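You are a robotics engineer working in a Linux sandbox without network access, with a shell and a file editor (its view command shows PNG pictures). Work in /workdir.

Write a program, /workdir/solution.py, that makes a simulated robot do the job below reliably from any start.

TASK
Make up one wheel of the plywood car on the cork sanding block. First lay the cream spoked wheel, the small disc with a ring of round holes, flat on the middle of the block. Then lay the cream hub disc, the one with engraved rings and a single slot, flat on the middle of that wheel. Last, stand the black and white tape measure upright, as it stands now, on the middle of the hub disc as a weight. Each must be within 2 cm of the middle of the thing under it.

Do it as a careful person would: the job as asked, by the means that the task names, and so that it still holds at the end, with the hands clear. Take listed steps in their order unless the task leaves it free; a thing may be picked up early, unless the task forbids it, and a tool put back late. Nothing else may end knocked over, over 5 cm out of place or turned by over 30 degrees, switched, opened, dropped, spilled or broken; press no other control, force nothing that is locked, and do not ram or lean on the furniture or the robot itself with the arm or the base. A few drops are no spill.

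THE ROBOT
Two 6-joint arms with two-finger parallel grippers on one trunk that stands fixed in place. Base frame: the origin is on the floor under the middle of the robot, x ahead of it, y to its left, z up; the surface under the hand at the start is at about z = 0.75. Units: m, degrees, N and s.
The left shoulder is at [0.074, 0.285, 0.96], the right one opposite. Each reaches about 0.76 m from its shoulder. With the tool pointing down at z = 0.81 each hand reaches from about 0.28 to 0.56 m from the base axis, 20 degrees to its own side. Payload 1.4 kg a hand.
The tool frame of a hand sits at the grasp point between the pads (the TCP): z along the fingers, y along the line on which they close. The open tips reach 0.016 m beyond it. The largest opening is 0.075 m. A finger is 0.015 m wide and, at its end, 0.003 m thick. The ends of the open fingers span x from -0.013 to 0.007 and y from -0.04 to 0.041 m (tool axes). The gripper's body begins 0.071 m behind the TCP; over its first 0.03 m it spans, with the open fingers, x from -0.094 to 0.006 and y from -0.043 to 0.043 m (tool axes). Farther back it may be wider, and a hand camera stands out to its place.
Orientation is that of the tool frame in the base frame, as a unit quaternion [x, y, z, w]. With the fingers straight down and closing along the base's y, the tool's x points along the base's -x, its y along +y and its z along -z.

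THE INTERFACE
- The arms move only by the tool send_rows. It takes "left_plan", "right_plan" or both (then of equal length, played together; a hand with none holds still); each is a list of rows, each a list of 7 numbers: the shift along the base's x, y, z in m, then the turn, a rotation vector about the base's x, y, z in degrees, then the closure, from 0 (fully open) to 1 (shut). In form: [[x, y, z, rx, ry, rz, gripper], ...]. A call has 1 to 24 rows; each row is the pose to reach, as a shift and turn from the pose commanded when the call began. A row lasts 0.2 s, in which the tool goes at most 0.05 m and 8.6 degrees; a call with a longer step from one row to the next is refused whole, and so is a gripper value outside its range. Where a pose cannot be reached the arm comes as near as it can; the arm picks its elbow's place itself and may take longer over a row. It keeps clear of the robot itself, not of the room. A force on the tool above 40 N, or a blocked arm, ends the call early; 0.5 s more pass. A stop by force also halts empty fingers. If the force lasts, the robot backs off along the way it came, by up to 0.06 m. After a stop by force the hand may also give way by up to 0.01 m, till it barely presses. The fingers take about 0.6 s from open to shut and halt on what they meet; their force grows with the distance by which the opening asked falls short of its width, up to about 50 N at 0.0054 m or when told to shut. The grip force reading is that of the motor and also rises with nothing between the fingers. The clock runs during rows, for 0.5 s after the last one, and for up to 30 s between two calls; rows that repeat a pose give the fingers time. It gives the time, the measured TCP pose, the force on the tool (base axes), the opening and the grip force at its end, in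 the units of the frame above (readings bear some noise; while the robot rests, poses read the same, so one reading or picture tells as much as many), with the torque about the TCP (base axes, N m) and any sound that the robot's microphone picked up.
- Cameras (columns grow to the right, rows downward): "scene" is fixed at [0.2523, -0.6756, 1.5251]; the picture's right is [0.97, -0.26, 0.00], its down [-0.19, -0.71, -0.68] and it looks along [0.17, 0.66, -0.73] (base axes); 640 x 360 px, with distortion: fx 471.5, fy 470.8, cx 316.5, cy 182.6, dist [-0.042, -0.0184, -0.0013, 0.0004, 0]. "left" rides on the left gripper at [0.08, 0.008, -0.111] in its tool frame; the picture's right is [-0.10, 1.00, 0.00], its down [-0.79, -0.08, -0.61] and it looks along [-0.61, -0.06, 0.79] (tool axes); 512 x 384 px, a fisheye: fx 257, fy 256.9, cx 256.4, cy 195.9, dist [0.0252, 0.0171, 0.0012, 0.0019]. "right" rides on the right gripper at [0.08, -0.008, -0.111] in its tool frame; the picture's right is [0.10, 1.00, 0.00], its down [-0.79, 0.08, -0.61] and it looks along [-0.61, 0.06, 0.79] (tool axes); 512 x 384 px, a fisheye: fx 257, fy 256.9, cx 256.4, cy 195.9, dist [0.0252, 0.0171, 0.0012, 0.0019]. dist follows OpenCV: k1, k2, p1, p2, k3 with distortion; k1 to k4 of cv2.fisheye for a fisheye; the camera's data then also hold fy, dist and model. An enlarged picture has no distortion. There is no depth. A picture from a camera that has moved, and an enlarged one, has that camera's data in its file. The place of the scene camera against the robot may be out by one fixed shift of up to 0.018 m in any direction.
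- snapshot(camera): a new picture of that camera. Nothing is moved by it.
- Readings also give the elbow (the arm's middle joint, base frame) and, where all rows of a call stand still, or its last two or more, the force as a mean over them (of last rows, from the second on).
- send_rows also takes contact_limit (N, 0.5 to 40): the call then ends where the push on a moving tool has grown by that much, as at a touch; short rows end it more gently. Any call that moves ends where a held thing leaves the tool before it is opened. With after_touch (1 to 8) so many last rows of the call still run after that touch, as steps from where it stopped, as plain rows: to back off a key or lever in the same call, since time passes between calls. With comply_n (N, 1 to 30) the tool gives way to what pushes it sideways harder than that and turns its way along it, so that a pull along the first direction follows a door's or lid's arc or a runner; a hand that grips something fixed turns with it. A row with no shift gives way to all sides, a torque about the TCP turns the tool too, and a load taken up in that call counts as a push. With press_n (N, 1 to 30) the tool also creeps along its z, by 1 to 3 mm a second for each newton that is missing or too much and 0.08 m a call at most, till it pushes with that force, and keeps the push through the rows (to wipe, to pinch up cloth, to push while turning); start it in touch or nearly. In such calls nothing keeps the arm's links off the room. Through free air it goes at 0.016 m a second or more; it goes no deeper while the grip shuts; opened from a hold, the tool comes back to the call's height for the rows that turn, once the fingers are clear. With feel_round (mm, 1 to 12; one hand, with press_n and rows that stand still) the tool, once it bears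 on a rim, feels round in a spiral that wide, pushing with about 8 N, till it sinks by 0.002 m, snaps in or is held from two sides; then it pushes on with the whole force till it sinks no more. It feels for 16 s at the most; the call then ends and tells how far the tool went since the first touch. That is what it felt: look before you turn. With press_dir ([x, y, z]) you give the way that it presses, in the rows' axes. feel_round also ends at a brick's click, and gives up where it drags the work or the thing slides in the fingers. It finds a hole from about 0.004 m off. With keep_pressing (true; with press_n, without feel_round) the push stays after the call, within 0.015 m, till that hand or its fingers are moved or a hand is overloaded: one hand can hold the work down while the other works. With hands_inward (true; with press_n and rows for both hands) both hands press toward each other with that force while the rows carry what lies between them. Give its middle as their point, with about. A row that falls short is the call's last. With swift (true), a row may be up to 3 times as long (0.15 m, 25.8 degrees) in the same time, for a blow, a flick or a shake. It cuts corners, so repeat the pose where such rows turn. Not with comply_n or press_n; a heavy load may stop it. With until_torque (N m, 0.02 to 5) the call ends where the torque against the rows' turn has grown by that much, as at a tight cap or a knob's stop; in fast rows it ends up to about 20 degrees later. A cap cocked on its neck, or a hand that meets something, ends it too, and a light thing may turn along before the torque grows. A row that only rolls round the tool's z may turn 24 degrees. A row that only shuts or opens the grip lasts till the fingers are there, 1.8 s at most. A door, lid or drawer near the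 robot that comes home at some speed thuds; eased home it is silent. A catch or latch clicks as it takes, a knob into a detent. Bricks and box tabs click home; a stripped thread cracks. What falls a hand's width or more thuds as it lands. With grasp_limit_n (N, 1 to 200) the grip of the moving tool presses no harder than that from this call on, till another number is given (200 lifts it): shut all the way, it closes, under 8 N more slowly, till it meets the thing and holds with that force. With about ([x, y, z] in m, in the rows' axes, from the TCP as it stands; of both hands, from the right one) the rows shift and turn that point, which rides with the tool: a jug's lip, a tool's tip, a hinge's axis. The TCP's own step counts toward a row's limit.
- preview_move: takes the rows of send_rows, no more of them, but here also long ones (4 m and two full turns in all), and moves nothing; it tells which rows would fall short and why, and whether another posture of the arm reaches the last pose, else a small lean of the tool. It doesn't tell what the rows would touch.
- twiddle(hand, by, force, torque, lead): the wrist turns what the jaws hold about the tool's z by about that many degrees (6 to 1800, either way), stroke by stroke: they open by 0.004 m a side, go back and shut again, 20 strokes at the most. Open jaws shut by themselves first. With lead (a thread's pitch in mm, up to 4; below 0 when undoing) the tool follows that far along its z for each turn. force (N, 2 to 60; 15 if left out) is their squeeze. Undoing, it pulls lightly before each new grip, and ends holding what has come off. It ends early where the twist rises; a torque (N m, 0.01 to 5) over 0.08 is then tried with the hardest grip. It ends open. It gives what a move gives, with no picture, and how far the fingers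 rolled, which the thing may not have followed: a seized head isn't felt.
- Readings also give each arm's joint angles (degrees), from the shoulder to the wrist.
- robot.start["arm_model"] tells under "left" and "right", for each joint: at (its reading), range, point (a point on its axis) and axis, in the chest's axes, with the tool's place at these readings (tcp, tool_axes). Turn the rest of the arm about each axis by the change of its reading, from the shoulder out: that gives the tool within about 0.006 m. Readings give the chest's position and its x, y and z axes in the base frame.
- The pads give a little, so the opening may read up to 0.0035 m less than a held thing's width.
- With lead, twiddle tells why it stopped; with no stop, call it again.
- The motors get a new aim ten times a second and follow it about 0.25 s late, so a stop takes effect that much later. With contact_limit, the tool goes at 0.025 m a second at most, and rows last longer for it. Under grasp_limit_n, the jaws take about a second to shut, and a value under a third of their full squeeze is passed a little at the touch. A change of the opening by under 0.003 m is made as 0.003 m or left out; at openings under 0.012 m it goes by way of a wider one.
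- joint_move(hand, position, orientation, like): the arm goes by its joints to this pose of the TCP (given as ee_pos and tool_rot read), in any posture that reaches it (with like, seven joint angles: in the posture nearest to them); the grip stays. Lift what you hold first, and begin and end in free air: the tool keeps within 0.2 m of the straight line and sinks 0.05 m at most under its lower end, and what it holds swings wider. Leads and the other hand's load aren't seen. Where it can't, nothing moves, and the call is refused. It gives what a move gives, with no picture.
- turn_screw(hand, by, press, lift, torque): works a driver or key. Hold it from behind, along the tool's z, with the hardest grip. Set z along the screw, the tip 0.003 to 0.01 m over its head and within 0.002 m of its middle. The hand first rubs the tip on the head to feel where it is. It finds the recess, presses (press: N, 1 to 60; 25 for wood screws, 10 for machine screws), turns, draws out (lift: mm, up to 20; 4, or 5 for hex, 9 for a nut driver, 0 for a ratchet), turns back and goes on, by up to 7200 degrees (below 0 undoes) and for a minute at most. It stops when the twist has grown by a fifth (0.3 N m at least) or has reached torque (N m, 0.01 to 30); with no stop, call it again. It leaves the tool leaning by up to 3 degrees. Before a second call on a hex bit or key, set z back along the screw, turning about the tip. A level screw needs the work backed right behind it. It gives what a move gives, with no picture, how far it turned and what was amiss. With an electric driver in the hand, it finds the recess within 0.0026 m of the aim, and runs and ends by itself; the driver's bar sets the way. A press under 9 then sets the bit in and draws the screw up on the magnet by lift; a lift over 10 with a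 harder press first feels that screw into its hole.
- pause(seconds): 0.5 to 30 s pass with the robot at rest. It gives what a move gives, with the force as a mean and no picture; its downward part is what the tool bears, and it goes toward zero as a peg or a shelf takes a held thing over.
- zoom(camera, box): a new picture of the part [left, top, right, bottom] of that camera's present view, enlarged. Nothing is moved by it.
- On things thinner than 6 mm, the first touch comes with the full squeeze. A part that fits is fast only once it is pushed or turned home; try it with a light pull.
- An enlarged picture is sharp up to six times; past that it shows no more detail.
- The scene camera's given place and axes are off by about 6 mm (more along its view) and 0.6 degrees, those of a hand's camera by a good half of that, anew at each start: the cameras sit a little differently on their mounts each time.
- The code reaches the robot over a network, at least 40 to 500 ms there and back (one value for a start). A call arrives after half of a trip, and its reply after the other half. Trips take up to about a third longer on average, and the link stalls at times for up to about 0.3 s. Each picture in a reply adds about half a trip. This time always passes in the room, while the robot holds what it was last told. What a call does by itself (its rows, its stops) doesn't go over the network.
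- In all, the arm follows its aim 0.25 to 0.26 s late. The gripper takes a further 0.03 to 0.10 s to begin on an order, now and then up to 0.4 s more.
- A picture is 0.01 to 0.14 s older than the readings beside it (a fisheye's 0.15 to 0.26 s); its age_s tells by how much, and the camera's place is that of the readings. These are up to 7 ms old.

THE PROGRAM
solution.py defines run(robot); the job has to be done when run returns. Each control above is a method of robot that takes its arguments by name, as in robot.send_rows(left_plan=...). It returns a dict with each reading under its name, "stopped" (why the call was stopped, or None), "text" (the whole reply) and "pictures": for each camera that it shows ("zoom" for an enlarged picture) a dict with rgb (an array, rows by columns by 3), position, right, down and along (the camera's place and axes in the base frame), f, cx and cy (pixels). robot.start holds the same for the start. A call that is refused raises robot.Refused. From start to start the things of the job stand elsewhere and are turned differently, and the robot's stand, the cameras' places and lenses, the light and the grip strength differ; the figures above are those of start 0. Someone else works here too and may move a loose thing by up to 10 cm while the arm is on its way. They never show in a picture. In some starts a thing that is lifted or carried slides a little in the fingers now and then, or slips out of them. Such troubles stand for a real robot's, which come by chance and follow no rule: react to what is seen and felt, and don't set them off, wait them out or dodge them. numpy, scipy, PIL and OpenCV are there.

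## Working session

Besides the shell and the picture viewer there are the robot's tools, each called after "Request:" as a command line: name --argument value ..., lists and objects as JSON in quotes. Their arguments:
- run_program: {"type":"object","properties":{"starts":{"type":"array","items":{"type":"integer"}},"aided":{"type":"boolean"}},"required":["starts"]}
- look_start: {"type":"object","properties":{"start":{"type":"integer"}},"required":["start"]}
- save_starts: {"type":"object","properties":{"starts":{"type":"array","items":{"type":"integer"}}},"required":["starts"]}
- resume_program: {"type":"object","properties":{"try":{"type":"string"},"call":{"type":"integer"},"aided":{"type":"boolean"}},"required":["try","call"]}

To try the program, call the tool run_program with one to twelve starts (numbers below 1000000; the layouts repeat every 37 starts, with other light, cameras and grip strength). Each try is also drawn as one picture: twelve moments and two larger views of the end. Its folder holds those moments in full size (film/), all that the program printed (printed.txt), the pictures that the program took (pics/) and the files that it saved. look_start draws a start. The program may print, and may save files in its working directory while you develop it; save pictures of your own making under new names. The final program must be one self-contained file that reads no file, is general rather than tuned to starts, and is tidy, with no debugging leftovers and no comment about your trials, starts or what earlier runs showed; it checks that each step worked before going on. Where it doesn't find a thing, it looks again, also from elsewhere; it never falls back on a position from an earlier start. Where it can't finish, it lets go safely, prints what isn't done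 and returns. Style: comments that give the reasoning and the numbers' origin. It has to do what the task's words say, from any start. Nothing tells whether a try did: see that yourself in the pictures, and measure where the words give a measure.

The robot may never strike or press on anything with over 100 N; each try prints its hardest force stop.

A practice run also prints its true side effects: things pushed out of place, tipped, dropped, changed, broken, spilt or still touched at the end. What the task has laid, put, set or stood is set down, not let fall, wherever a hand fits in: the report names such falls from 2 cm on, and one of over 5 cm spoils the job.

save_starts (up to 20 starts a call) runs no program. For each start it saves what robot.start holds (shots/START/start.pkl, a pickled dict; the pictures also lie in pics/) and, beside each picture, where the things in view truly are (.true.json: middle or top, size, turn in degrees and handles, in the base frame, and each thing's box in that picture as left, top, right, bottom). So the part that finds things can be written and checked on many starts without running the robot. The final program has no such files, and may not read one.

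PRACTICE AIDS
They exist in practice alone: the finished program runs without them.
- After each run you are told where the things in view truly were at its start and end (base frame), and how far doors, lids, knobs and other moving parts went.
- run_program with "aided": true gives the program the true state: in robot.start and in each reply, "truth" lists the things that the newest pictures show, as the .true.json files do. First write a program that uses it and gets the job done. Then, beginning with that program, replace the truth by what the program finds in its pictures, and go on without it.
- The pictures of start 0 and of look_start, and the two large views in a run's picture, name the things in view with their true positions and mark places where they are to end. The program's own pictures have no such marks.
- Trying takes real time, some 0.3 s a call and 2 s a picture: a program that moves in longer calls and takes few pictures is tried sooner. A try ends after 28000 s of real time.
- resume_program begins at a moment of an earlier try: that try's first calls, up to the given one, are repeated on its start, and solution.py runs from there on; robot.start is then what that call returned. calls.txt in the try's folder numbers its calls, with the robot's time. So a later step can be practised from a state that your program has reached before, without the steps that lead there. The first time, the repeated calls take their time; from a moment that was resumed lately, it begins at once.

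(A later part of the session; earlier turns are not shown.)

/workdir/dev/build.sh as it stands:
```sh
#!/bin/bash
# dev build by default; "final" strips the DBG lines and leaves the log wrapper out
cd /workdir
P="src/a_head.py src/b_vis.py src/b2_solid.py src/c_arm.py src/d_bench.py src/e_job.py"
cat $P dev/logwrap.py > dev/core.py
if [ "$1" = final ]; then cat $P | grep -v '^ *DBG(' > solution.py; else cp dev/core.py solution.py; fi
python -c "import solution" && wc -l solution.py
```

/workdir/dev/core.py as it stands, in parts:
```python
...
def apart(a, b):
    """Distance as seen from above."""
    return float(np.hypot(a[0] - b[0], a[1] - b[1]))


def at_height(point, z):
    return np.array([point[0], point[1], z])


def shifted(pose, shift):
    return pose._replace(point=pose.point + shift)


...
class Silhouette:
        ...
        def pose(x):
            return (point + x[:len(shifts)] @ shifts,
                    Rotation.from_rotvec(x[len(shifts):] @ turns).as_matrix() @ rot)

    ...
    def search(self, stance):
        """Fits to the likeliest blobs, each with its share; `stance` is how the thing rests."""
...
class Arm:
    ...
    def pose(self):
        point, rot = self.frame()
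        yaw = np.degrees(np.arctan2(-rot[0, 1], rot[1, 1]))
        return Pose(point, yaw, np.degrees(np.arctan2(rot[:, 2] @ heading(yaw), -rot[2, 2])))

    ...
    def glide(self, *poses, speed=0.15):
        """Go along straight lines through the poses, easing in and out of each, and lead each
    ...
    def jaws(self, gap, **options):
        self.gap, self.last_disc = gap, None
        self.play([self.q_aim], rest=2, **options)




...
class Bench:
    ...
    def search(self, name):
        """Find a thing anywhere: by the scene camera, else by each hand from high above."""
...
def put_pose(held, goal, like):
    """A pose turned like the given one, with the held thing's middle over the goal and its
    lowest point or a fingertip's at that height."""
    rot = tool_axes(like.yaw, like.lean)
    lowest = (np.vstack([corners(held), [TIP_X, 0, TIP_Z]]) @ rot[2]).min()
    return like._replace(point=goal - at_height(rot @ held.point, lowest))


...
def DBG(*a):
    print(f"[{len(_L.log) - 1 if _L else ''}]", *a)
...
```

Request:
run_program --starts '[100,101,102,103,104,105,106,107,108,109,110,111]' --aided true

```text
start 100: the program ran to its end; ended at 248 s after 187 calls; force stops 0; side effects: none; picture: runs/016_start100/film.png
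truly, at the start (base frame, m): spoked wheel middle [0.384, -0.127, 0.751], turned 135.0 degrees; sanding block middle [0.369, -0.007, 0.765], turned 12.0 degrees; hub disc middle [0.502, -0.043, 0.751], turned 80.0 degrees; tape measure middle [0.431, 0.1, 0.783], turned 0.0 degrees; side panel middle [0.585, 0.09, 0.807], turned 18.0 degrees; windscreen frame middle [0.585, 0.118, 0.789], turned 108.0 degrees; dashboard middle [0.566, 0.041, 0.751], turned -109.0 degrees; axle bar middle [0.58, -0.25, 0.751], turned -90.0 degrees; side panel middle [0.58, 0.106, 0.757], turned 18.0 degrees; floor plate middle [0.597, -0.099, 0.754], turned -123.0 degrees; seat side middle [0.592, -0.076, 0.751], turned -68.0 degrees; wing mirror middle [0.566, 0.189, 0.751], turned 40.0 degrees; console rib middle [0.59, 0.04, 0.751], turned -99.0 degrees; bulkhead middle [0.608, 0.098, 0.78], turned 108.0 degrees; rear bumper middle [0.579, -0.35, 0.751], turned -90.0 degrees; nose panel middle [0.631, -0.25, 0.751], turned -90.0 degrees
truly, at the end (base frame, m): spoked wheel middle [0.369, -0.008, 0.781], turned 135.0 degrees; sanding block middle [0.369, -0.007, 0.765], turned 12.0 degrees; hub disc middle [0.37, -0.009, 0.784], turned 150.0 degrees; tape measure middle [0.368, -0.007, 0.819], turned 0.0 degrees; instruction sheet middle [0.525, 0.515, 0.75], its own corners [[0.415, 0.581, 0.75], [0.426, 0.434, 0.751], [0.635, 0.448, 0.75], [0.625, 0.596, 0.75]], 100% lying open; display base middle [0.505, -0.605, 0.756], turned -90.0 degrees; spent plywood sheet middle [0.57, 0.325, 0.751], turned 7.0 degrees; rear bumper middle [0.579, -0.35, 0.751], turned -90.0 degrees; front bumper middle [0.609, -0.41, 0.751], turned -90.0 degrees; axle bar middle [0.58, -0.25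, 0.751], turned -90.0 degrees; wing mirror middle [0.566, 0.189, 0.751], turned 40.0 degrees; nose panel middle [0.631, -0.25, 0.751], turned -90.0 degrees
Trouble: the tape measure is sliding out of the fingers

start 101: the program ran to its end; ended at 225 s after 190 calls; force stops 0; side effects: none; picture: runs/016_start101/film.png
truly, at the start (base frame, m): spoked wheel middle [0.419, -0.281, 0.751], turned -133.0 degrees; sanding block middle [0.434, -0.117, 0.765], turned -90.0 degrees; hub disc middle [0.518, -0.055, 0.751], turned 174.0 degrees; tape measure middle [0.369, 0.081, 0.783], turned 0.0 degrees; side panel middle [0.585, 0.04, 0.807], turned 18.0 degrees; windscreen frame middle [0.585, 0.068, 0.789], turned 108.0 degrees; wing mirror middle [0.566, 0.139, 0.751], turned 40.0 degrees; side panel middle [0.58, 0.056, 0.757], turned 18.0 degrees; steering wheel middle [0.588, 0.054, 0.771], turned 108.0 degrees; dashboard middle [0.566, -0.009, 0.751], turned -109.0 degrees; bulkhead middle [0.608, 0.048, 0.78], turned 108.0 degrees; console rib middle [0.59, -0.01, 0.751], turned -99.0 degrees; belly plate middle [0.622, 0.123, 0.751], turned -78.0 degrees; bonnet middle [0.628, 0.118, 0.76], turned -89.0 degrees; boot lid middle [0.629, 0.129, 0.757], turned -74.0 degrees; spent plywood sheet middle [0.57, 0.275, 0.751], turned 7.0 degrees
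truly, at the end (base frame, m): spoked wheel middle [0.43, -0.115, 0.781], turned -132.0 degrees; sanding block middle [0.434, -0.117, 0.765], turned -90.0 degrees; hub disc middle [0.429, -0.115, 0.784], turned 174.0 degrees; tape measure middle [0.428, -0.116, 0.819], turned -1.0 degrees; instruction sheet middle [0.525, 0.465, 0.75], its own corners [[0.415, 0.531, 0.75], [0.426, 0.384, 0.751], [0.635, 0.398, 0.75], [0.625, 0.546, 0.75]], 100% lying open; rear bumper middle [0.579, -0.4, 0.751], turned -90.0 degrees; display base middle [0.505, -0.655, 0.756], turned -90.0 degrees; axle bar middle [0.58, -0.3, 0.751], turned -90.0 degrees; spent plywood sheet middle [0.57, 0.275, 0.751], turned 7.0 degrees; front bumper middle [0.609, -0.46, 0.751], turned -90.0 degrees; nose panel middle [0.631, -0.3, 0.751], turned -90.0 degrees

start 102: the program ran to its end; ended at 274 s after 181 calls; force stops 0; side effects: none; picture: runs/016_start102/film.png
truly, at the start (base frame, m): spoked wheel middle [0.501, -0.093, 0.751], turned 135.0 degrees; sanding block middle [0.373, 0.095, 0.765], turned -167.0 degrees; hub disc middle [0.402, -0.001, 0.751], turned 98.0 degrees; tape measure middle [0.49, 0.254, 0.783], turned 0.0 degrees; display base middle [0.505, -0.555, 0.756], turned -90.0 degrees; side panel middle [0.585, 0.14, 0.807], turned 18.0 degrees; windscreen frame middle [0.585, 0.168, 0.789], turned 108.0 degrees; wing mirror middle [0.566, 0.239, 0.751], turned 40.0 degrees; side panel middle [0.58, 0.156, 0.757], turned 18.0 degrees; steering wheel middle [0.588, 0.154, 0.771], turned 108.0 degrees; dashboard middle [0.566, 0.091, 0.751], turned -109.0 degrees; bulkhead middle [0.608, 0.148, 0.78], turned 108.0 degrees; console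 rib middle [0.59, 0.09, 0.751], turned -99.0 degrees; belly plate middle [0.622, 0.223, 0.751], turned -78.0 degrees; bonnet middle [0.628, 0.218, 0.76], turned -89.0 degrees; boot lid middle [0.629, 0.229, 0.757], turned -74.0 degrees
truly, at the end (base frame, m): spoked wheel middle [0.373, 0.095, 0.781], turned 135.0 degrees; sanding block middle [0.373, 0.095, 0.765], turned -167.0 degrees; hub disc middle [0.373, 0.095, 0.784], turned 98.0 degrees; tape measure middle [0.372, 0.095, 0.819], turned 0.0 degrees; display base middle [0.505, -0.555, 0.756], turned -90.0 degrees; instruction sheet middle [0.525, 0.565, 0.75], its own corners [[0.415, 0.631, 0.75], [0.426, 0.484, 0.751], [0.635, 0.498, 0.75], [0.625, 0.646, 0.75]], 100% lying open; spent plywood sheet middle [0.57, 0.375, 0.751], turned 7.0 degrees; wing mirror middle [0.566, 0.239, 0.751], turned 40.0 degrees; axle bar middle [0.58, -0.2, 0.751], turned -90.0 degrees; windscreen frame middle [0.585, 0.168, 0.789], turned 108.0 degrees; side panel middle [0.585, 0.14, 0.807], turned 18.0 degrees; side panel middle [0.58, 0.156, 0.757], turned 18.0 degrees; belly plate middle [0.622, 0.223, 0.751], turned -78.0 degrees; boot lid middle [0.629, 0.229, 0.757], turned -74.0 degrees; steering wheel middle [0.588, 0.154, 0.771], turned 108.0 degrees

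start 103: the program ran to its end; ended at 202 s after 174 calls; force stops 0; side effects: none; picture: runs/016_start103/film.png
truly, at the start (base frame, m): spoked wheel middle [0.509, -0.077, 0.751], turned -63.0 degrees; sanding block middle [0.409, -0.045, 0.765], turned -130.0 degrees; hub disc middle [0.531, -0.147, 0.751], turned -38.0 degrees; tape measure middle [0.428, 0.047, 0.783], turned 0.0 degrees; side panel middle [0.585, 0.09, 0.807], turned 18.0 degrees; dashboard middle [0.566, 0.041, 0.751], turned -109.0 degrees; windscreen frame middle [0.585, 0.118, 0.789], turned 108.0 degrees; axle bar middle [0.58, -0.25, 0.751], turned -90.0 degrees; side panel middle [0.58, 0.106, 0.757], turned 18.0 degrees; steering wheel middle [0.588, 0.104, 0.771], turned 108.0 degrees; console rib middle [0.59, 0.04, 0.751], turned -99.0 degrees; bulkhead middle [0.608, 0.098, 0.78], turned 108.0 degrees; rear bumper middle [0.579, -0.35, 0.751], turned -90.0 degrees; floor plate middle [0.597, -0.099, 0.754], turned -123.0 degrees; seat side middle [0.592, -0.076, 0.751], turned -68.0 degrees; nose panel middle [0.631, -0.25, 0.751], turned -90.0 degrees
truly, at the end (base frame, m): spoked wheel middle [0.409, -0.043, 0.781], turned -103.0 degrees; sanding block middle [0.409, -0.045, 0.765], turned -130.0 degrees; hub disc middle [0.408, -0.043, 0.784], turned -48.0 degrees; tape measure middle [0.404, -0.042, 0.819], turned 0.0 degrees; display base middle [0.505, -0.605, 0.756], turned -90.0 degrees; rear bumper middle [0.579, -0.35, 0.751], turned -90.0 degrees; spent plywood sheet middle [0.57, 0.325, 0.751], turned 7.0 degrees; front bumper middle [0.609, -0.41, 0.751], turned -90.0 degrees; axle bar middle [0.58, -0.25, 0.751], turned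 -90.0 degrees; wing mirror middle [0.566, 0.189, 0.751], turned 40.0 degrees; nose panel middle [0.631, -0.25, 0.751], turned -90.0 degrees; wood chip middle [0.478, -0.076, 0.751], turned -102.0 degrees

start 104: the program ran to its end; ended at 255 s after 190 calls; force stops 0; side effects: none; picture: runs/016_start104/film.png
truly, at the start (base frame, m): spoked wheel middle [0.522, -0.254, 0.751], turned 147.0 degrees; sanding block middle [0.404, -0.013, 0.765], turned -83.0 degrees; hub disc middle [0.489, 0.016, 0.751], turned 121.0 degrees; tape measure middle [0.379, 0.222, 0.783], turned 0.0 degrees; side panel middle [0.585, 0.09, 0.807], turned 18.0 degrees; windscreen frame middle [0.585, 0.118, 0.789], turned 108.0 degrees; dashboard middle [0.566, 0.041, 0.751], turned -109.0 degrees; side panel middle [0.58, 0.106, 0.757], turned 18.0 degrees; steering wheel middle [0.588, 0.104, 0.771], turned 108.0 degrees; wing mirror middle [0.566, 0.189, 0.751], turned 40.0 degrees; bulkhead middle [0.608, 0.098, 0.78], turned 108.0 degrees; console rib middle [0.59, 0.04, 0.751], turned -99.0 degrees; belly plate middle [0.622, 0.173, 0.751], turned -78.0 degrees; bonnet middle [0.628, 0.168, 0.76], turned -89.0 degrees; boot lid middle [0.629, 0.179, 0.757], turned -74.0 degrees; roof panel middle [0.632, 0.171, 0.754], turned -58.0 degrees
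truly, at the end (base frame, m): spoked wheel middle [0.402, -0.011, 0.781], turned 177.0 degrees; sanding block middle [0.404, -0.013, 0.765], turned -83.0 degrees; hub disc middle [0.402, -0.012, 0.784], turned 126.0 degrees; tape measure middle [0.402, -0.012, 0.819], turned 0.0 degrees; instruction sheet middle [0.525, 0.515, 0.75], its own corners [[0.415, 0.581, 0.75], [0.426, 0.434, 0.751], [0.635, 0.448, 0.75], [0.625, 0.596, 0.75]], 100% lying open; display base middle [0.505, -0.605, 0.756], turned -90.0 degrees; rear bumper middle [0.579, -0.35, 0.751], turned -90.0 degrees; spent plywood sheet middle [0.57, 0.325, 0.751], turned 7.0 degrees; front bumper middle [0.609, -0.41, 0.751], turned -90.0 degrees; axle bar middle [0.58, -0.25, 0.751], turned -90.0 degrees; wing mirror middle [0.566, 0.189, 0.751], turned 40.0 degrees; nose panel middle [0.631, -0.25, 0.751], turned -90.0 degrees

start 105: the program ran to its end; ended at 250 s after 169 calls; force stops 0; side effects: none; picture: runs/016_start105/film.png
truly, at the start (base frame, m): spoked wheel middle [0.37, -0.297, 0.751], turned -143.0 degrees; sanding block middle [0.389, -0.028, 0.765], turned -135.0 degrees; hub disc middle [0.491, -0.197, 0.751], turned -66.0 degrees; tape measure middle [0.449, 0.185, 0.783], turned 0.0 degrees; side panel middle [0.585, 0.04, 0.807], turned 18.0 degrees; windscreen frame middle [0.585, 0.068, 0.789], turned 108.0 degrees; dashboard middle [0.566, -0.009, 0.751], turned -109.0 degrees; side panel middle [0.58, 0.056, 0.757], turned 18.0 degrees; steering wheel middle [0.588, 0.054, 0.771], turned 108.0 degrees; wing mirror middle [0.566, 0.139, 0.751], turned 40.0 degrees; console rib middle [0.59, -0.01, 0.751], turned -99.0 degrees;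 bulkhead middle [0.608, 0.048, 0.78], turned 108.0 degrees; seat side middle [0.592, -0.126, 0.751], turned -68.0 degrees; floor plate middle [0.597, -0.149, 0.754], turned -123.0 degrees; belly plate middle [0.622, 0.123, 0.751], turned -78.0 degrees; axle bar middle [0.58, -0.3, 0.751], turned -90.0 degrees
truly, at the end (base frame, m): spoked wheel middle [0.389, -0.027, 0.781], turned -143.0 degrees; sanding block middle [0.388, -0.027, 0.765], turned -135.0 degrees; hub disc middle [0.39, -0.026, 0.784], turned -65.0 degrees; tape measure middle [0.388, -0.021, 0.819], turned -4.0 degrees; rear bumper middle [0.579, -0.4, 0.751], turned -90.0 degrees; display base middle [0.505, -0.655, 0.756], turned -90.0 degrees; axle bar middle [0.58, -0.3, 0.751], turned -90.0 degrees; spent plywood sheet middle [0.57, 0.275, 0.751], turned 7.0 degrees; front bumper middle [0.609, -0.46, 0.751], turned -90.0 degrees; nose panel middle [0.631, -0.3, 0.751], turned -90.0 degrees

start 106: the program ran to its end; ended at 237 s after 182 calls; force stops 0; side effects: none; picture: runs/016_start106/film.png
truly, at the start (base frame, m): spoked wheel middle [0.412, -0.184, 0.751], turned -165.0 degrees; sanding block middle [0.394, 0.013, 0.765], turned -87.0 degrees; hub disc middle [0.48, 0.019, 0.751], turned 53.0 degrees; tape measure middle [0.502, 0.231, 0.783], turned 0.0 degrees; wing mirror middle [0.566, 0.189, 0.751], turned 40.0 degrees; side panel middle [0.585, 0.09, 0.807], turned 18.0 degrees; windscreen frame middle [0.585, 0.118, 0.789], turned 108.0 degrees; spent plywood sheet middle [0.57, 0.325, 0.751], turned 7.0 degrees; steering wheel middle [0.588, 0.104, 0.771], turned 108.0 degrees; side panel middle [0.58, 0.106, 0.757], turned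 18.0 degrees; bulkhead middle [0.608, 0.098, 0.78], turned 108.0 degrees; belly plate middle [0.622, 0.173, 0.751], turned -78.0 degrees; boot lid middle [0.629, 0.179, 0.757], turned -74.0 degrees; bonnet middle [0.628, 0.168, 0.76], turned -89.0 degrees; dashboard middle [0.566, 0.041, 0.751], turned -109.0 degrees; roof panel middle [0.632, 0.171, 0.754], turned -58.0 degrees
truly, at the end (base frame, m): spoked wheel middle [0.39, 0.015, 0.781], turned -165.0 degrees; sanding block middle [0.391, 0.015, 0.765], turned -87.0 degrees; hub disc middle [0.388, 0.014, 0.784], turned 58.0 degrees; tape measure middle [0.39, 0.014, 0.819], turned 1.0 degrees; instruction sheet middle [0.525, 0.515, 0.75], its own corners [[0.415, 0.581, 0.75], [0.426, 0.434, 0.751], [0.635, 0.448, 0.75], [0.625, 0.596, 0.75]], 100% lying open; display base middle [0.505, -0.605, 0.756], turned -90.0 degrees; rear bumper middle [0.579, -0.35, 0.751], turned -90.0 degrees; spent plywood sheet middle [0.57, 0.325, 0.751], turned 7.0 degrees; front bumper middle [0.609, -0.41, 0.751], turned -90.0 degrees; axle bar middle [0.58, -0.25, 0.751], turned -90.0 degrees; wing mirror middle [0.566, 0.189, 0.751], turned 40.0 degrees; nose panel middle [0.631, -0.25, 0.751], turned -90.0 degrees

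start 107: the program ran to its end; ended at 216 s after 184 calls; force stops 0; side effects: none; picture: runs/016_start107/film.png
truly, at the start (base frame, m): spoked wheel middle [0.56, -0.156, 0.751], turned 177.0 degrees; sanding block middle [0.369, -0.062, 0.765], turned -49.0 degrees; hub disc middle [0.507, -0.118, 0.751], turned -26.0 degrees; tape measure middle [0.444, 0.039, 0.783], turned 0.0 degrees; side panel middle [0.585, 0.09, 0.807], turned 18.0 degrees; dashboard middle [0.566, 0.041, 0.751], turned -109.0 degrees; windscreen frame middle [0.585, 0.118, 0.789], turned 108.0 degrees; side panel middle [0.58, 0.106, 0.757], turned 18.0 degrees; steering wheel middle [0.588, 0.104, 0.771], turned 108.0 degrees; steering column middle [0.598, 0.106, 0.771], turned 18.0 degrees; console rib middle [0.59, 0.04, 0.751], turned -99.0 degrees; bulkhead middle [0.608, 0.098, 0.78], turned 108.0 degrees; wing mirror middle [0.605, -0.04, 0.751], turned -116.0 degrees; seat side middle [0.592, -0.076, 0.751], turned -68.0 degrees; axle bar middle [0.624, -0.002, 0.751], turned -102.0 degrees; belly plate middle [0.622, 0.173, 0.751], turned -78.0 degrees
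truly, at the end (base frame, m): spoked wheel middle [0.368, -0.069, 0.781], turned 177.0 degrees; sanding block middle [0.369, -0.062, 0.765], turned -49.0 degrees; hub disc middle [0.366, -0.068, 0.784], turned 15.0 degrees; tape measure middle [0.366, -0.067, 0.819], turned 0.0 degrees; instruction sheet middle [0.525, 0.515, 0.75], its own corners [[0.415, 0.581, 0.75], [0.426, 0.434, 0.751], [0.635, 0.448, 0.75], [0.625, 0.596, 0.75]], 100% lying open; display base middle [0.505, -0.605, 0.756], turned -90.0 degrees; spent plywood sheet middle [0.57, 0.325, 0.751], turned 7.0 degrees; rear bumper middle [0.579, -0.35, 0.751], turned -90.0 degrees; front bumper middle [0.609, -0.41, 0.751], turned -90.0 degrees; axle bar middle [0.58, -0.25, 0.751], turned -90.0 degrees; wing mirror middle [0.566, 0.189, 0.751], turned 40.0 degrees

start 108: the program ran to its end; ended at 228 s after 183 calls; force stops 0; side effects: none; picture: runs/016_start108/film.png
truly, at the start (base frame, m): spoked wheel middle [0.437, -0.096, 0.751], turned -43.0 degrees; sanding block middle [0.388, 0.003, 0.765], turned 158.0 degrees; hub disc middle [0.529, -0.033, 0.751], turned -138.0 degrees; tape measure middle [0.423, 0.182, 0.783], turned 0.0 degrees; axle bar middle [0.58, -0.25, 0.751], turned -90.0 degrees; floor plate middle [0.597, -0.099, 0.754], turned -123.0 degrees; seat side middle [0.592, -0.076, 0.751], turned -68.0 degrees; side panel middle [0.585, 0.09, 0.807], turned 18.0 degrees; wing mirror middle [0.605, -0.04, 0.751], turned -116.0 degrees; dashboard middle [0.566, 0.041, 0.751], turned -109.0 degrees; nose panel middle [0.631, -0.25, 0.751], turned -90.0 degrees; windscreen frame middle [0.585, 0.118, 0.789], turned 108.0 degrees; rear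 bumper middle [0.579, -0.35, 0.751], turned -90.0 degrees; wing mirror middle [0.566, 0.189, 0.751], turned 40.0 degrees; side panel middle [0.58, 0.106, 0.757], turned 18.0 degrees; steering wheel middle [0.588, 0.104, 0.771], turned 108.0 degrees
truly, at the end (base frame, m): spoked wheel middle [0.388, 0.002, 0.781], turned -44.0 degrees; sanding block middle [0.388, 0.003, 0.765], turned 158.0 degrees; hub disc middle [0.39, 0.006, 0.784], turned -150.0 degrees; tape measure middle [0.391, 0.008, 0.819], turned 0.0 degrees; instruction sheet middle [0.525, 0.515, 0.75], its own corners [[0.415, 0.581, 0.75], [0.426, 0.434, 0.751], [0.635, 0.448, 0.75], [0.625, 0.596, 0.75]], 100% lying open; display base middle [0.505, -0.605, 0.756], turned -90.0 degrees; rear bumper middle [0.579, -0.35, 0.751], turned -90.0 degrees; spent plywood sheet middle [0.57, 0.325, 0.751], turned 7.0 degrees; front bumper middle [0.609, -0.41, 0.751], turned -90.0 degrees; axle bar middle [0.58, -0.25, 0.751], turned -90.0 degrees; wing mirror middle [0.566, 0.189, 0.751], turned 40.0 degrees

start 109: the program ran to its end; ended at 282 s after 239 calls; force stops 0; side effects: none; picture: runs/016_start109/film.png
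truly, at the start (base frame, m): spoked wheel middle [0.5, 0.039, 0.751], turned -8.0 degrees; sanding block middle [0.368, -0.025, 0.765], turned -120.0 degrees; hub disc middle [0.504, 0.072, 0.751], turned -180.0 degrees; tape measure middle [0.366, 0.24, 0.783], turned 0.0 degrees; display base middle [0.505, -0.555, 0.756], turned -90.0 degrees; side panel middle [0.585, 0.14, 0.807], turned 18.0 degrees; wing mirror middle [0.566, 0.239, 0.751], turned 40.0 degrees; windscreen frame middle [0.585, 0.168, 0.789], turned 108.0 degrees; steering wheel middle [0.588, 0.154, 0.771], turned 108.0 degrees; side panel middle [0.58, 0.156, 0.757], turned 18.0 degrees; spent plywood sheet middle [0.57, 0.375, 0.751], turned 7.0 degrees; front bumper middle [0.609, -0.36, 0.751], turned -90.0 degrees; bulkhead middle [0.608, 0.148, 0.78], turned 108.0 degrees; rear bumper middle [0.579, -0.3, 0.751], turned -90.0 degrees; dashboard middle [0.566, 0.091, 0.751], turned -109.0 degrees; belly plate middle [0.622, 0.223, 0.751], turned -78.0 degrees
truly, at the end (base frame, m): spoked wheel middle [0.37, -0.028, 0.781], turned -9.0 degrees; sanding block middle [0.368, -0.025, 0.765], turned -119.0 degrees; hub disc middle [0.373, -0.028, 0.784], turned -154.0 degrees; tape measure middle [0.374, -0.028, 0.819], turned 0.0 degrees; display base middle [0.505, -0.555, 0.756], turned -90.0 degrees; instruction sheet middle [0.525, 0.565, 0.75], its own corners [[0.415, 0.631, 0.75], [0.426, 0.484, 0.751], [0.635, 0.498, 0.75], [0.625, 0.646, 0.75]], 100% lying open; spent plywood sheet middle [0.57, 0.375, 0.751], turned 7.0 degrees; rear bumper middle [0.579, -0.3, 0.751], turned -90.0 degrees; front bumper middle [0.609, -0.36, 0.751], turned -90.0 degrees; wing mirror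 middle [0.566, 0.239, 0.751], turned 40.0 degrees; axle bar middle [0.58, -0.2, 0.751], turned -90.0 degrees; windscreen frame middle [0.585, 0.168, 0.789], turned 108.0 degrees; side panel middle [0.585, 0.14, 0.807], turned 18.0 degrees; side panel middle [0.58, 0.156, 0.757], turned 18.0 degrees; belly plate middle [0.622, 0.223, 0.751], turned -78.0 degrees; boot lid middle [0.629, 0.229, 0.757], turned -74.0 degrees
Trouble: the left arm stopped in row 4 (left hand): the held thing left the tool; the commanded pose is now the measured one

start 110: the program ran to its end; ended at 237 s after 162 calls; force stops 0; side effects: none; picture: runs/016_start110/film.png
truly, at the start (base frame, m): spoked wheel middle [0.372, -0.261, 0.751], turned -81.0 degrees; sanding block middle [0.37, -0.074, 0.765], turned 54.0 degrees; hub disc middle [0.465, -0.022, 0.751], turned 39.0 degrees; tape measure middle [0.383, 0.103, 0.783], turned 0.0 degrees; side panel middle [0.585, 0.09, 0.807], turned 18.0 degrees; axle bar middle [0.58, -0.25, 0.751], turned -90.0 degrees; floor plate middle [0.597, -0.099, 0.754], turned -123.0 degrees; seat side middle [0.592, -0.076, 0.751], turned -68.0 degrees; windscreen frame middle [0.585, 0.118, 0.789], turned 108.0 degrees; dashboard middle [0.566, 0.041, 0.751], turned -109.0 degrees; side panel middle [0.58, 0.106, 0.757], turned 18.0 degrees; wing mirror middle [0.605, -0.04, 0.751], turned -116.0 degrees; bulkhead middle [0.608, 0.098, 0.78], turned 108.0 degrees; console rib middle [0.59, 0.04, 0.751], turned -99.0 degrees; rear bumper middle [0.579, -0.35, 0.751], turned -90.0 degrees; nose panel middle [0.631, -0.25, 0.751], turned -90.0 degrees
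truly, at the end (base frame, m): spoked wheel middle [0.37, -0.076, 0.781], turned -80.0 degrees; sanding block middle [0.37, -0.074, 0.765], turned 54.0 degrees; hub disc middle [0.368, -0.075, 0.784], turned 38.0 degrees; tape measure middle [0.367, -0.073, 0.819], turned 0.0 degrees; display base middle [0.505, -0.605, 0.756], turned -90.0 degrees; rear bumper middle [0.579, -0.35, 0.751], turned -90.0 degrees; spent plywood sheet middle [0.57, 0.325, 0.751], turned 7.0 degrees; front bumper middle [0.609, -0.41, 0.751], turned -90.0 degrees; axle bar middle [0.58, -0.25, 0.751], turned -90.0 degrees; wing mirror middle [0.566, 0.189, 0.751], turned 40.0 degrees; nose panel middle [0.631, -0.25, 0.751], turned -90.0 degrees

start 111: the program ran to its end; ended at 195 s after 165 calls; force stops 0; side effects: none; picture: runs/016_start111/film.png
truly, at the start (base frame, m): spoked wheel middle [0.54, -0.309, 0.751], turned 173.0 degrees; sanding block middle [0.428, -0.167, 0.765], turned -4.0 degrees; hub disc middle [0.488, -0.092, 0.751], turned 38.0 degrees; tape measure middle [0.489, 0.024, 0.783], turned 0.0 degrees; axle bar middle [0.63, -0.3, 0.751], turned -90.0 degrees; rear bumper middle [0.629, -0.4, 0.751], turned -90.0 degrees; front bumper middle [0.659, -0.46, 0.751], turned -90.0 degrees; nose panel middle [0.681, -0.3, 0.751], turned -90.0 degrees; floor plate middle [0.647, -0.149, 0.754], turned -123.0 degrees; seat side middle [0.642, -0.126, 0.751], turned -68.0 degrees; side panel middle [0.635, 0.04, 0.807], turned 18.0 degrees; display base middle [0.555, -0.655, 0.756], turned -90.0 degrees; dashboard middle [0.616, -0.009, 0.751], turned -109.0 degrees; side panel middle [0.63, 0.056, 0.757], turned 18.0 degrees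; windscreen frame middle [0.635, 0.068, 0.789], turned 108.0 degrees; steering wheel middle [0.638, 0.054, 0.771], turned 108.0 degrees
truly, at the end (base frame, m): spoked wheel middle [0.427, -0.169, 0.781], turned 173.0 degrees; sanding block middle [0.428, -0.167, 0.765], turned -4.0 degrees; hub disc middle [0.426, -0.168, 0.784], turned 38.0 degrees; tape measure middle [0.42, -0.168, 0.819], turned 0.0 degrees; instruction sheet middle [0.575, 0.465, 0.75], its own corners [[0.465, 0.531, 0.75], [0.476, 0.384, 0.751], [0.685, 0.398, 0.75], [0.675, 0.546, 0.75]], 100% lying open; rear bumper middle [0.629, -0.4, 0.751], turned -90.0 degrees; display base middle [0.555, -0.655, 0.756], turned -90.0 degrees; axle bar middle [0.63, -0.3, 0.751], turned -90.0 degrees; spent plywood sheet middle [0.62, 0.275, 0.751], turned 7.0 degrees; front bumper middle [0.659, -0.46, 0.751], turned -90.0 degrees
```

```bash
cd /workdir && python dev/events.py 015;  python dev/events.py 016; grep -H "Trouble\|CRASH\|NOT" runs/016*/out.txt | cut -c1-170
```

```text
015_start28 
015_start29 118-119 hub disc [-2. -1.  0.] 0d
015_start31 72-73 sanding block [-2.  4.  0.] 1d
015_start33 
015_start36 
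016_start100 61-62 spoked wheel [-2.  2.  0.] 0d
016_start101 112-113 hub disc [ 2. -2.  1.] 0d
016_start102 115-116 hub disc [-2. -1.  0.] 0d
016_start103 65-66 spoked wheel [2. 1. 1.] 0d
016_start104 
016_start105 
016_start106 74-75 sanding block [-3.  2.  0.] 0d
016_start107 
016_start108 109-110 hub disc [2. 0. 1.] 2d
016_start109 69-70 spoked wheel [3. 0. 0.] 1d; 129 STOP stopped in row 4 (left hand): the held thing left the tool; the commanded pose i; 163-164 hub disc [-2. -4.  0.] 0d
016_start110 
016_start111 
runs/016_start100/out.txt:Trouble: the tape measure is sliding out of the fingers
runs/016_start109/out.txt:Trouble: the left arm stopped in row 4 (left hand): the held thing left the tool; the commanded pose is now the measured one
```

```bash
cd /workdir && grep -n -A14 "STEP tape" runs/016_start100/out.txt | cut -c1-150 | head -34; cat > tmp/t2.py <<'E'
import sys,pickle,numpy as np
np.set_printoptions(precision=1,suppress=True,linewidth=200)
log=pickle.load(open(f'runs/{sys.argv[1]}/log.pkl','rb'))
name,side=sys.argv[2],sys.argv[3]
for i in range(int(sys.argv[4]),int(sys.argv[5])+1):
    n,k,r=log[i]
    t=[t for t in r.get('truth') or [] if t['name']==name]
    print(i,n,r.get('time_s'),np.array(r.get(side+'_ee_pos',[0]))*1000,r.get(side+'_gripper_width'),r.get(side+'_grip_force'),[(np.array(x['centre'])*1000,x.get('tilt')) for x in t])
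E
grep -h "held tape" runs/0{09,1[0-6]}*/out.txt | awk '{gsub(/[\[\]]/," "); if ($9<-4) print $1,$9}' | tr '\n' ';'; python dev/events.py 013_start20; python - <<'E'
import pickle,numpy as np
log=pickle.load(open('/workdir/runs/013_start20/log.pkl','rb'))
prev=None
for i,(n,k,r) in enumerate(log):
    for t in r.get('truth') or []:
        if t['name']=='sanding block':
            c=np.array(t['centre'])
            if prev is not None and np.linalg.norm(c-prev)>0.02:
                for j in range(i-3,i+1): print(j,log[j][0],log[j][2].get('time_s'),log[j][2].get('left_ee_pos'),log[j][2].get('right_ee_pos'),log[j][2].get('right_gripper_width'))
                print(prev,c)
            prev=c
E
```

```text
60:[120] STEP tape measure arm costs [5.7 5.1] t 156.9
61-[123] solid right tape measure [428.9 107.7 783.8] -179 0.66
62-[123]  grip right 3.9 [428.9 107.7 791.8] 1.1602947734838551 25
63-[127] solid right tape measure [434.5 105.1 783.8] 171 0.88
64-[128]   clasp [430.4 105.5 783.8] 178.5 0.93
65-[133]   clasp [429.9 104.8 783.8] -179.6 0.85
66-[134]   width 0.032
67-[134]  put [367.4  -2.9 827.5] -2 1.9
68-[134]   routes [ 1.  32.   2.1  3.1  3.9  4.9]
69-[136]   share 0.82
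70-[136]   held tape measure moved [  0.    0.  -31.4] at [428.6 103.9 804.2] tilt 0.6 0.0316 False
71-Trouble: the tape measure is sliding out of the fingers
72:[140] STEP tape measure arm costs [5.1 7.8] t 186.8
73-[145] solid left sanding block [364.6 -10.6 765. ] -169 0.69
74-[145] solid left tape measure [428.1  93.2 783.8] -3 0.79
75-[146] disc on disc [368.1 -14.  784.1] 0.23 [367.5 -13.3 786. ]
76-[150]  review 2 [ 2.9 -2.7 19.5] tilt 0.0 cream 29
77-[153] solid left sanding block [365.8  -5.9 765. ] 13 0.65
78-[153] solid left tape measure [425.4  95.1 783.8] -3 0.75
79-[153]  grip left 1.7 [425.4  95.1 791.8] -3.477594998951062 5
80-[157] solid left sanding block [362.9  -4.5 765. ] 12 0.65
81-[157] solid left tape measure [425.8  96.2 783.8] 0 0.83
82-[158]   clasp [426.3  96.1 783.8] -0.7 0.82
83-[162]   clasp [426.3  96.  783.8] 0.2 0.9
84-[163]   width 0.032
85-[163]  put [362.9  -4.5 828.5] -1 0.5
86-[163]   routes [ 1.  32.   2.1  3.2  3.9  7.8]
013_start20 50-51 sanding block [-46.  55.   0.] 6d
48 snapshot None None None None
49 zoom None None None None
50 send_rows 68.4 [0.271, 0.4215, 0.954] [0.4012, -0.1878, 0.8893] 0.044
51 send_rows 70.7 [0.2711, 0.4215, 0.954] [0.4029, -0.1877, 0.8] 0.044
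[ 0.401 -0.091  0.765] [ 0.355 -0.036  0.765]
```

```bash
cd /workdir && python tmp/t2.py 016_start100 "tape measure" right 133 141; python tmp/t2.py 014_start31 "tape measure" left 150 156; grep -H "held tape" runs/0{09,1[0-6]}*/out.txt | python -c "
import sys,re
for l in sys.stdin:
    m=re.search(r'moved \[([^\]]*)\]',l); z=float(m.group(1).split()[-1])
    if z<-6: print(l.split('/')[1], l.split(':')[1][:6], z)
"; grep -l "left the tool" runs/0{09,1[0-6]}*/out.txt | wc -l; ls -d runs/0{09,1[0-6]}* | wc -l
```

```text
133 snapshot None [0] None None [(array([431., 100., 783.]), 1)]
134 send_rows 177.1 [431.8 108.5 795.3] 0.032 59.1 [(array([431., 101., 783.]), 0)]
135 send_rows 179.5 [430.3 106.5 847.1] 0.0316 59.1 [(array([429.,  99., 800.]), 0)]
136 snapshot None [0] None None [(array([429.,  99., 800.]), 0)]
137 send_rows 181.6 [430.8 105.5 829.8] 0.0316 59.2 [(array([429.,  98., 784.]), 0)]
138 send_rows 183.1 [431.7 106.5 829.8] 0.0415 0.1 [(array([429.,  98., 783.]), 1)]
139 send_rows 184.5 [432.1 107.7 830. ] 0.0585 0.0 [(array([429.,  98., 783.]), 1)]
140 send_rows 186.8 [431.7 108.2 900.5] 0.0585 0.0 [(array([429.,  98., 783.]), 1)]
141 send_rows 191.8 [ 282.9 -375.6  945. ] 0.0751 0.1 [(array([429.,  98., 783.]), 1)]
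150 send_rows 184.6 [446.2 185.2 798.3] 0.0318 50.1 [(array([449., 187., 784.]), 0)]
151 send_rows 186.9 [442.9 186.6 846.7] 0.0316 50.1 [(array([436., 189., 801.]), 2)]
152 snapshot None [0] None None [(array([436., 189., 801.]), 2)]
153 send_rows 189.1 [447.8 180.9 894.8] 0.0 38.6 [(array([441., 184., 783.]), 1)]
154 send_rows 190.5 [447.9 181.  894.8] 0.0412 0.1 [(array([441., 184., 783.]), 1)]
155 send_rows 191.9 [447.9 181.1 894.8] 0.0582 0.1 [(array([441., 184., 783.]), 1)]
156 send_rows 193.1 [446.9 181.3 895.7] 0.0582 0.1 [(array([441., 184., 783.]), 1)]
4
53Traceback (most recent call last):
  File "<string>", line 4, in <module>
    m=re.search(r'moved \[([^\]]*)\]',l); z=float(m.group(1).split()[-1])
                                                  ^^^^^^^
AttributeError: 'NoneType' object has no attribute 'group'
```

```bash
cd /workdir && cat > tmp/t3.py <<'E'
import glob,pickle,numpy as np
np.set_printoptions(precision=0,suppress=True,linewidth=200)
for d in sorted(glob.glob('runs/0*/')):
    try: log=pickle.load(open(d+'log.pkl','rb'))
    except Exception: continue
    prev={}; t0={}
    for i,(n,k,r) in enumerate(log):
        if 'time_s' not in r: continue
        for side in('left','right'):
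            w=r[side+'_gripper_width']; ee=np.array(r[side+'_ee_pos'])
            if 'left the tool' in (r.get('stopped') or '') and side in r['stopped']:
                print(d[5:-1],i,'OUT after',round(r['time_s']-t0.get(side,0),1),'s w',prev.get(side+'w'),r['stopped'][:18],ee*1000)
            if not .027<w<.034: prev.pop(side,None); t0.pop(side,None); continue
            t0.setdefault(side,r['time_s']); prev[side+'w']=w
            for t in r.get('truth') or []:
                if t['name']=='tape measure' and np.linalg.norm((np.array(t['centre'])-ee)[:2])<.03 and w>.031:
                    rel=t['centre'][2]-ee[2]
                    if side in prev and rel-prev[side]<-.005: print(d[5:-1],i,'slide',round((rel-prev[side])*1000),'after',round(r['time_s']-t0[side],1),'s z',t['centre'][2])
                    prev[side]=rel
E
python tmp/t3.py
```

```text
009_start10 109 slide -30 after 1.9 s z 0.799
009_start3 124 slide -8 after 4.7 s z 0.821
009_start6 118 slide -6 after 4.6 s z 0.827
013_start19 69 OUT after 82.3 s w None stopped in row 9 ( [268. 443. 952.]
013_start19 69 OUT after 6.1 s w 0.03 stopped in row 9 ( [ 405. -104.  834.]
014_start21 124 OUT after 12.5 s w 0.029 stopped in row 9 ( [423. -20. 818.]
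014_start21 156 OUT after 233.0 s w 0.029 stopped in row 12  [268. 424. 950.]
014_start21 156 OUT after 6.4 s w 0.0297 stopped in row 12  [251.  37. 785.]
014_start31 151 slide -31 after 2.3 s z 0.801
014_start31 153 OUT after 4.5 s w 0.0316 stopped in row 5 ( [448. 181. 895.]
016_start100 135 slide -35 after 2.4 s z 0.8
016_start109 129 OUT after 9.4 s w 0.0295 stopped in row 4 ( [409. -35. 816.]
```

```bash
cd /workdir && cat > dev/inject.py <<'E'

# ==== DEV ONLY: faults, keyed by layout
_FAULTS = FAULTS_HERE
_run2 = run
def run(robot):
    w = [t for t in robot.start["truth"] if t["name"] == "sanding block"][0]["centre"]
    fault = min(_FAULTS, key=lambda f: apart(f[0], w))[1]
    print("FAULT", fault)
    kind, name, vec = fault
    vec = np.array(vec, float); fired = []
    def once(cond):
        if cond and not fired:
            fired.append(1); DBG("FAULT fires", fault); return True
    o = {k: getattr(Job, k) for k in ("set_down", "review", "take", "deliver", "carry")}
    def set_down(s, arm, goal, put):
        if once(kind == "off" and arm.held.name == name):
            goal = goal + vec
        if once(kind == "drop" and arm.held.name == name):
            p = put_pose(arm.held, goal + vec * [1, 1, 0], put)
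            arm.glide(p._replace(point=at_height(p.point, arm.pose().point[2] + vec[2])), speed=0.07)
            arm.jaws(0.046); arm.jaws(0)
        o["set_down"](s, arm, goal, put)
    def review(s, arm, within, hoped):
        o["review"](s, arm, within, hoped)
        if once(kind == "demote" and STACK[s.stacked] == name):
            s.stacked -= int(vec[0])
    def take(s, arm, n, grip):
        if once(kind == "moved" and n == name):
            s.things[n] = shifted(s.things[n], vec); grip = shifted(grip, vec)
        o["take"](s, arm, n, grip)
    def deliver(s, arm, grip, again):
        if once(kind == "block" and arm.held.name == name):
            for n in STACK[:s.stacked + 1]: s.things[n] = shifted(s.things[n], vec)
        o["deliver"](s, arm, grip, again)
    for f in (set_down, review, take, deliver): setattr(Job, f.__name__, f)
    try: _run2(robot)
    finally:
        for k, f in o.items(): setattr(Job, k, f)
E
cat > dev/mkinject.py <<'E'
import sys,glob,pickle
faults=eval(sys.argv[1]); out=[]
for s,f in faults.items():
    d=[d for d in glob.glob('runs/0*/') if int(d.split('start')[1][:-1])%37==s%37][-1]
    log=pickle.load(open(d+'log.pkl','rb'))
    c=[t for t in log[0][2]['truth'] if t['name']=='sanding block'][0]['centre']
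    out.append((c,f))
open('solution.py','w').write(open('dev/core.py').read()+open('dev/inject.py').read().replace('FAULTS_HERE',repr(out)))
E
bash dev/build.sh; python dev/mkinject.py "{137:('off','spoked wheel',[0.010,0.010,0]),138:('off','hub disc',[0.009,0.009,0]),139:('off','hub disc',[0.0,0.021,0]),140:('off','tape measure',[0.014,0.0,0]),141:('demote','hub disc',[1]),142:('moved','hub disc',[0.0,0.05,0]),143:('moved','tape measure',[-0.06,0.03,0]),144:('block','hub disc',[0.0,-0.08,0]),145:('block','tape measure',[-0.04,-0.06,0]),147:('drop','tape measure',[0.0,0.10,0.0])}"; python -c "import solution"
```

```text
1396 solution.py
```

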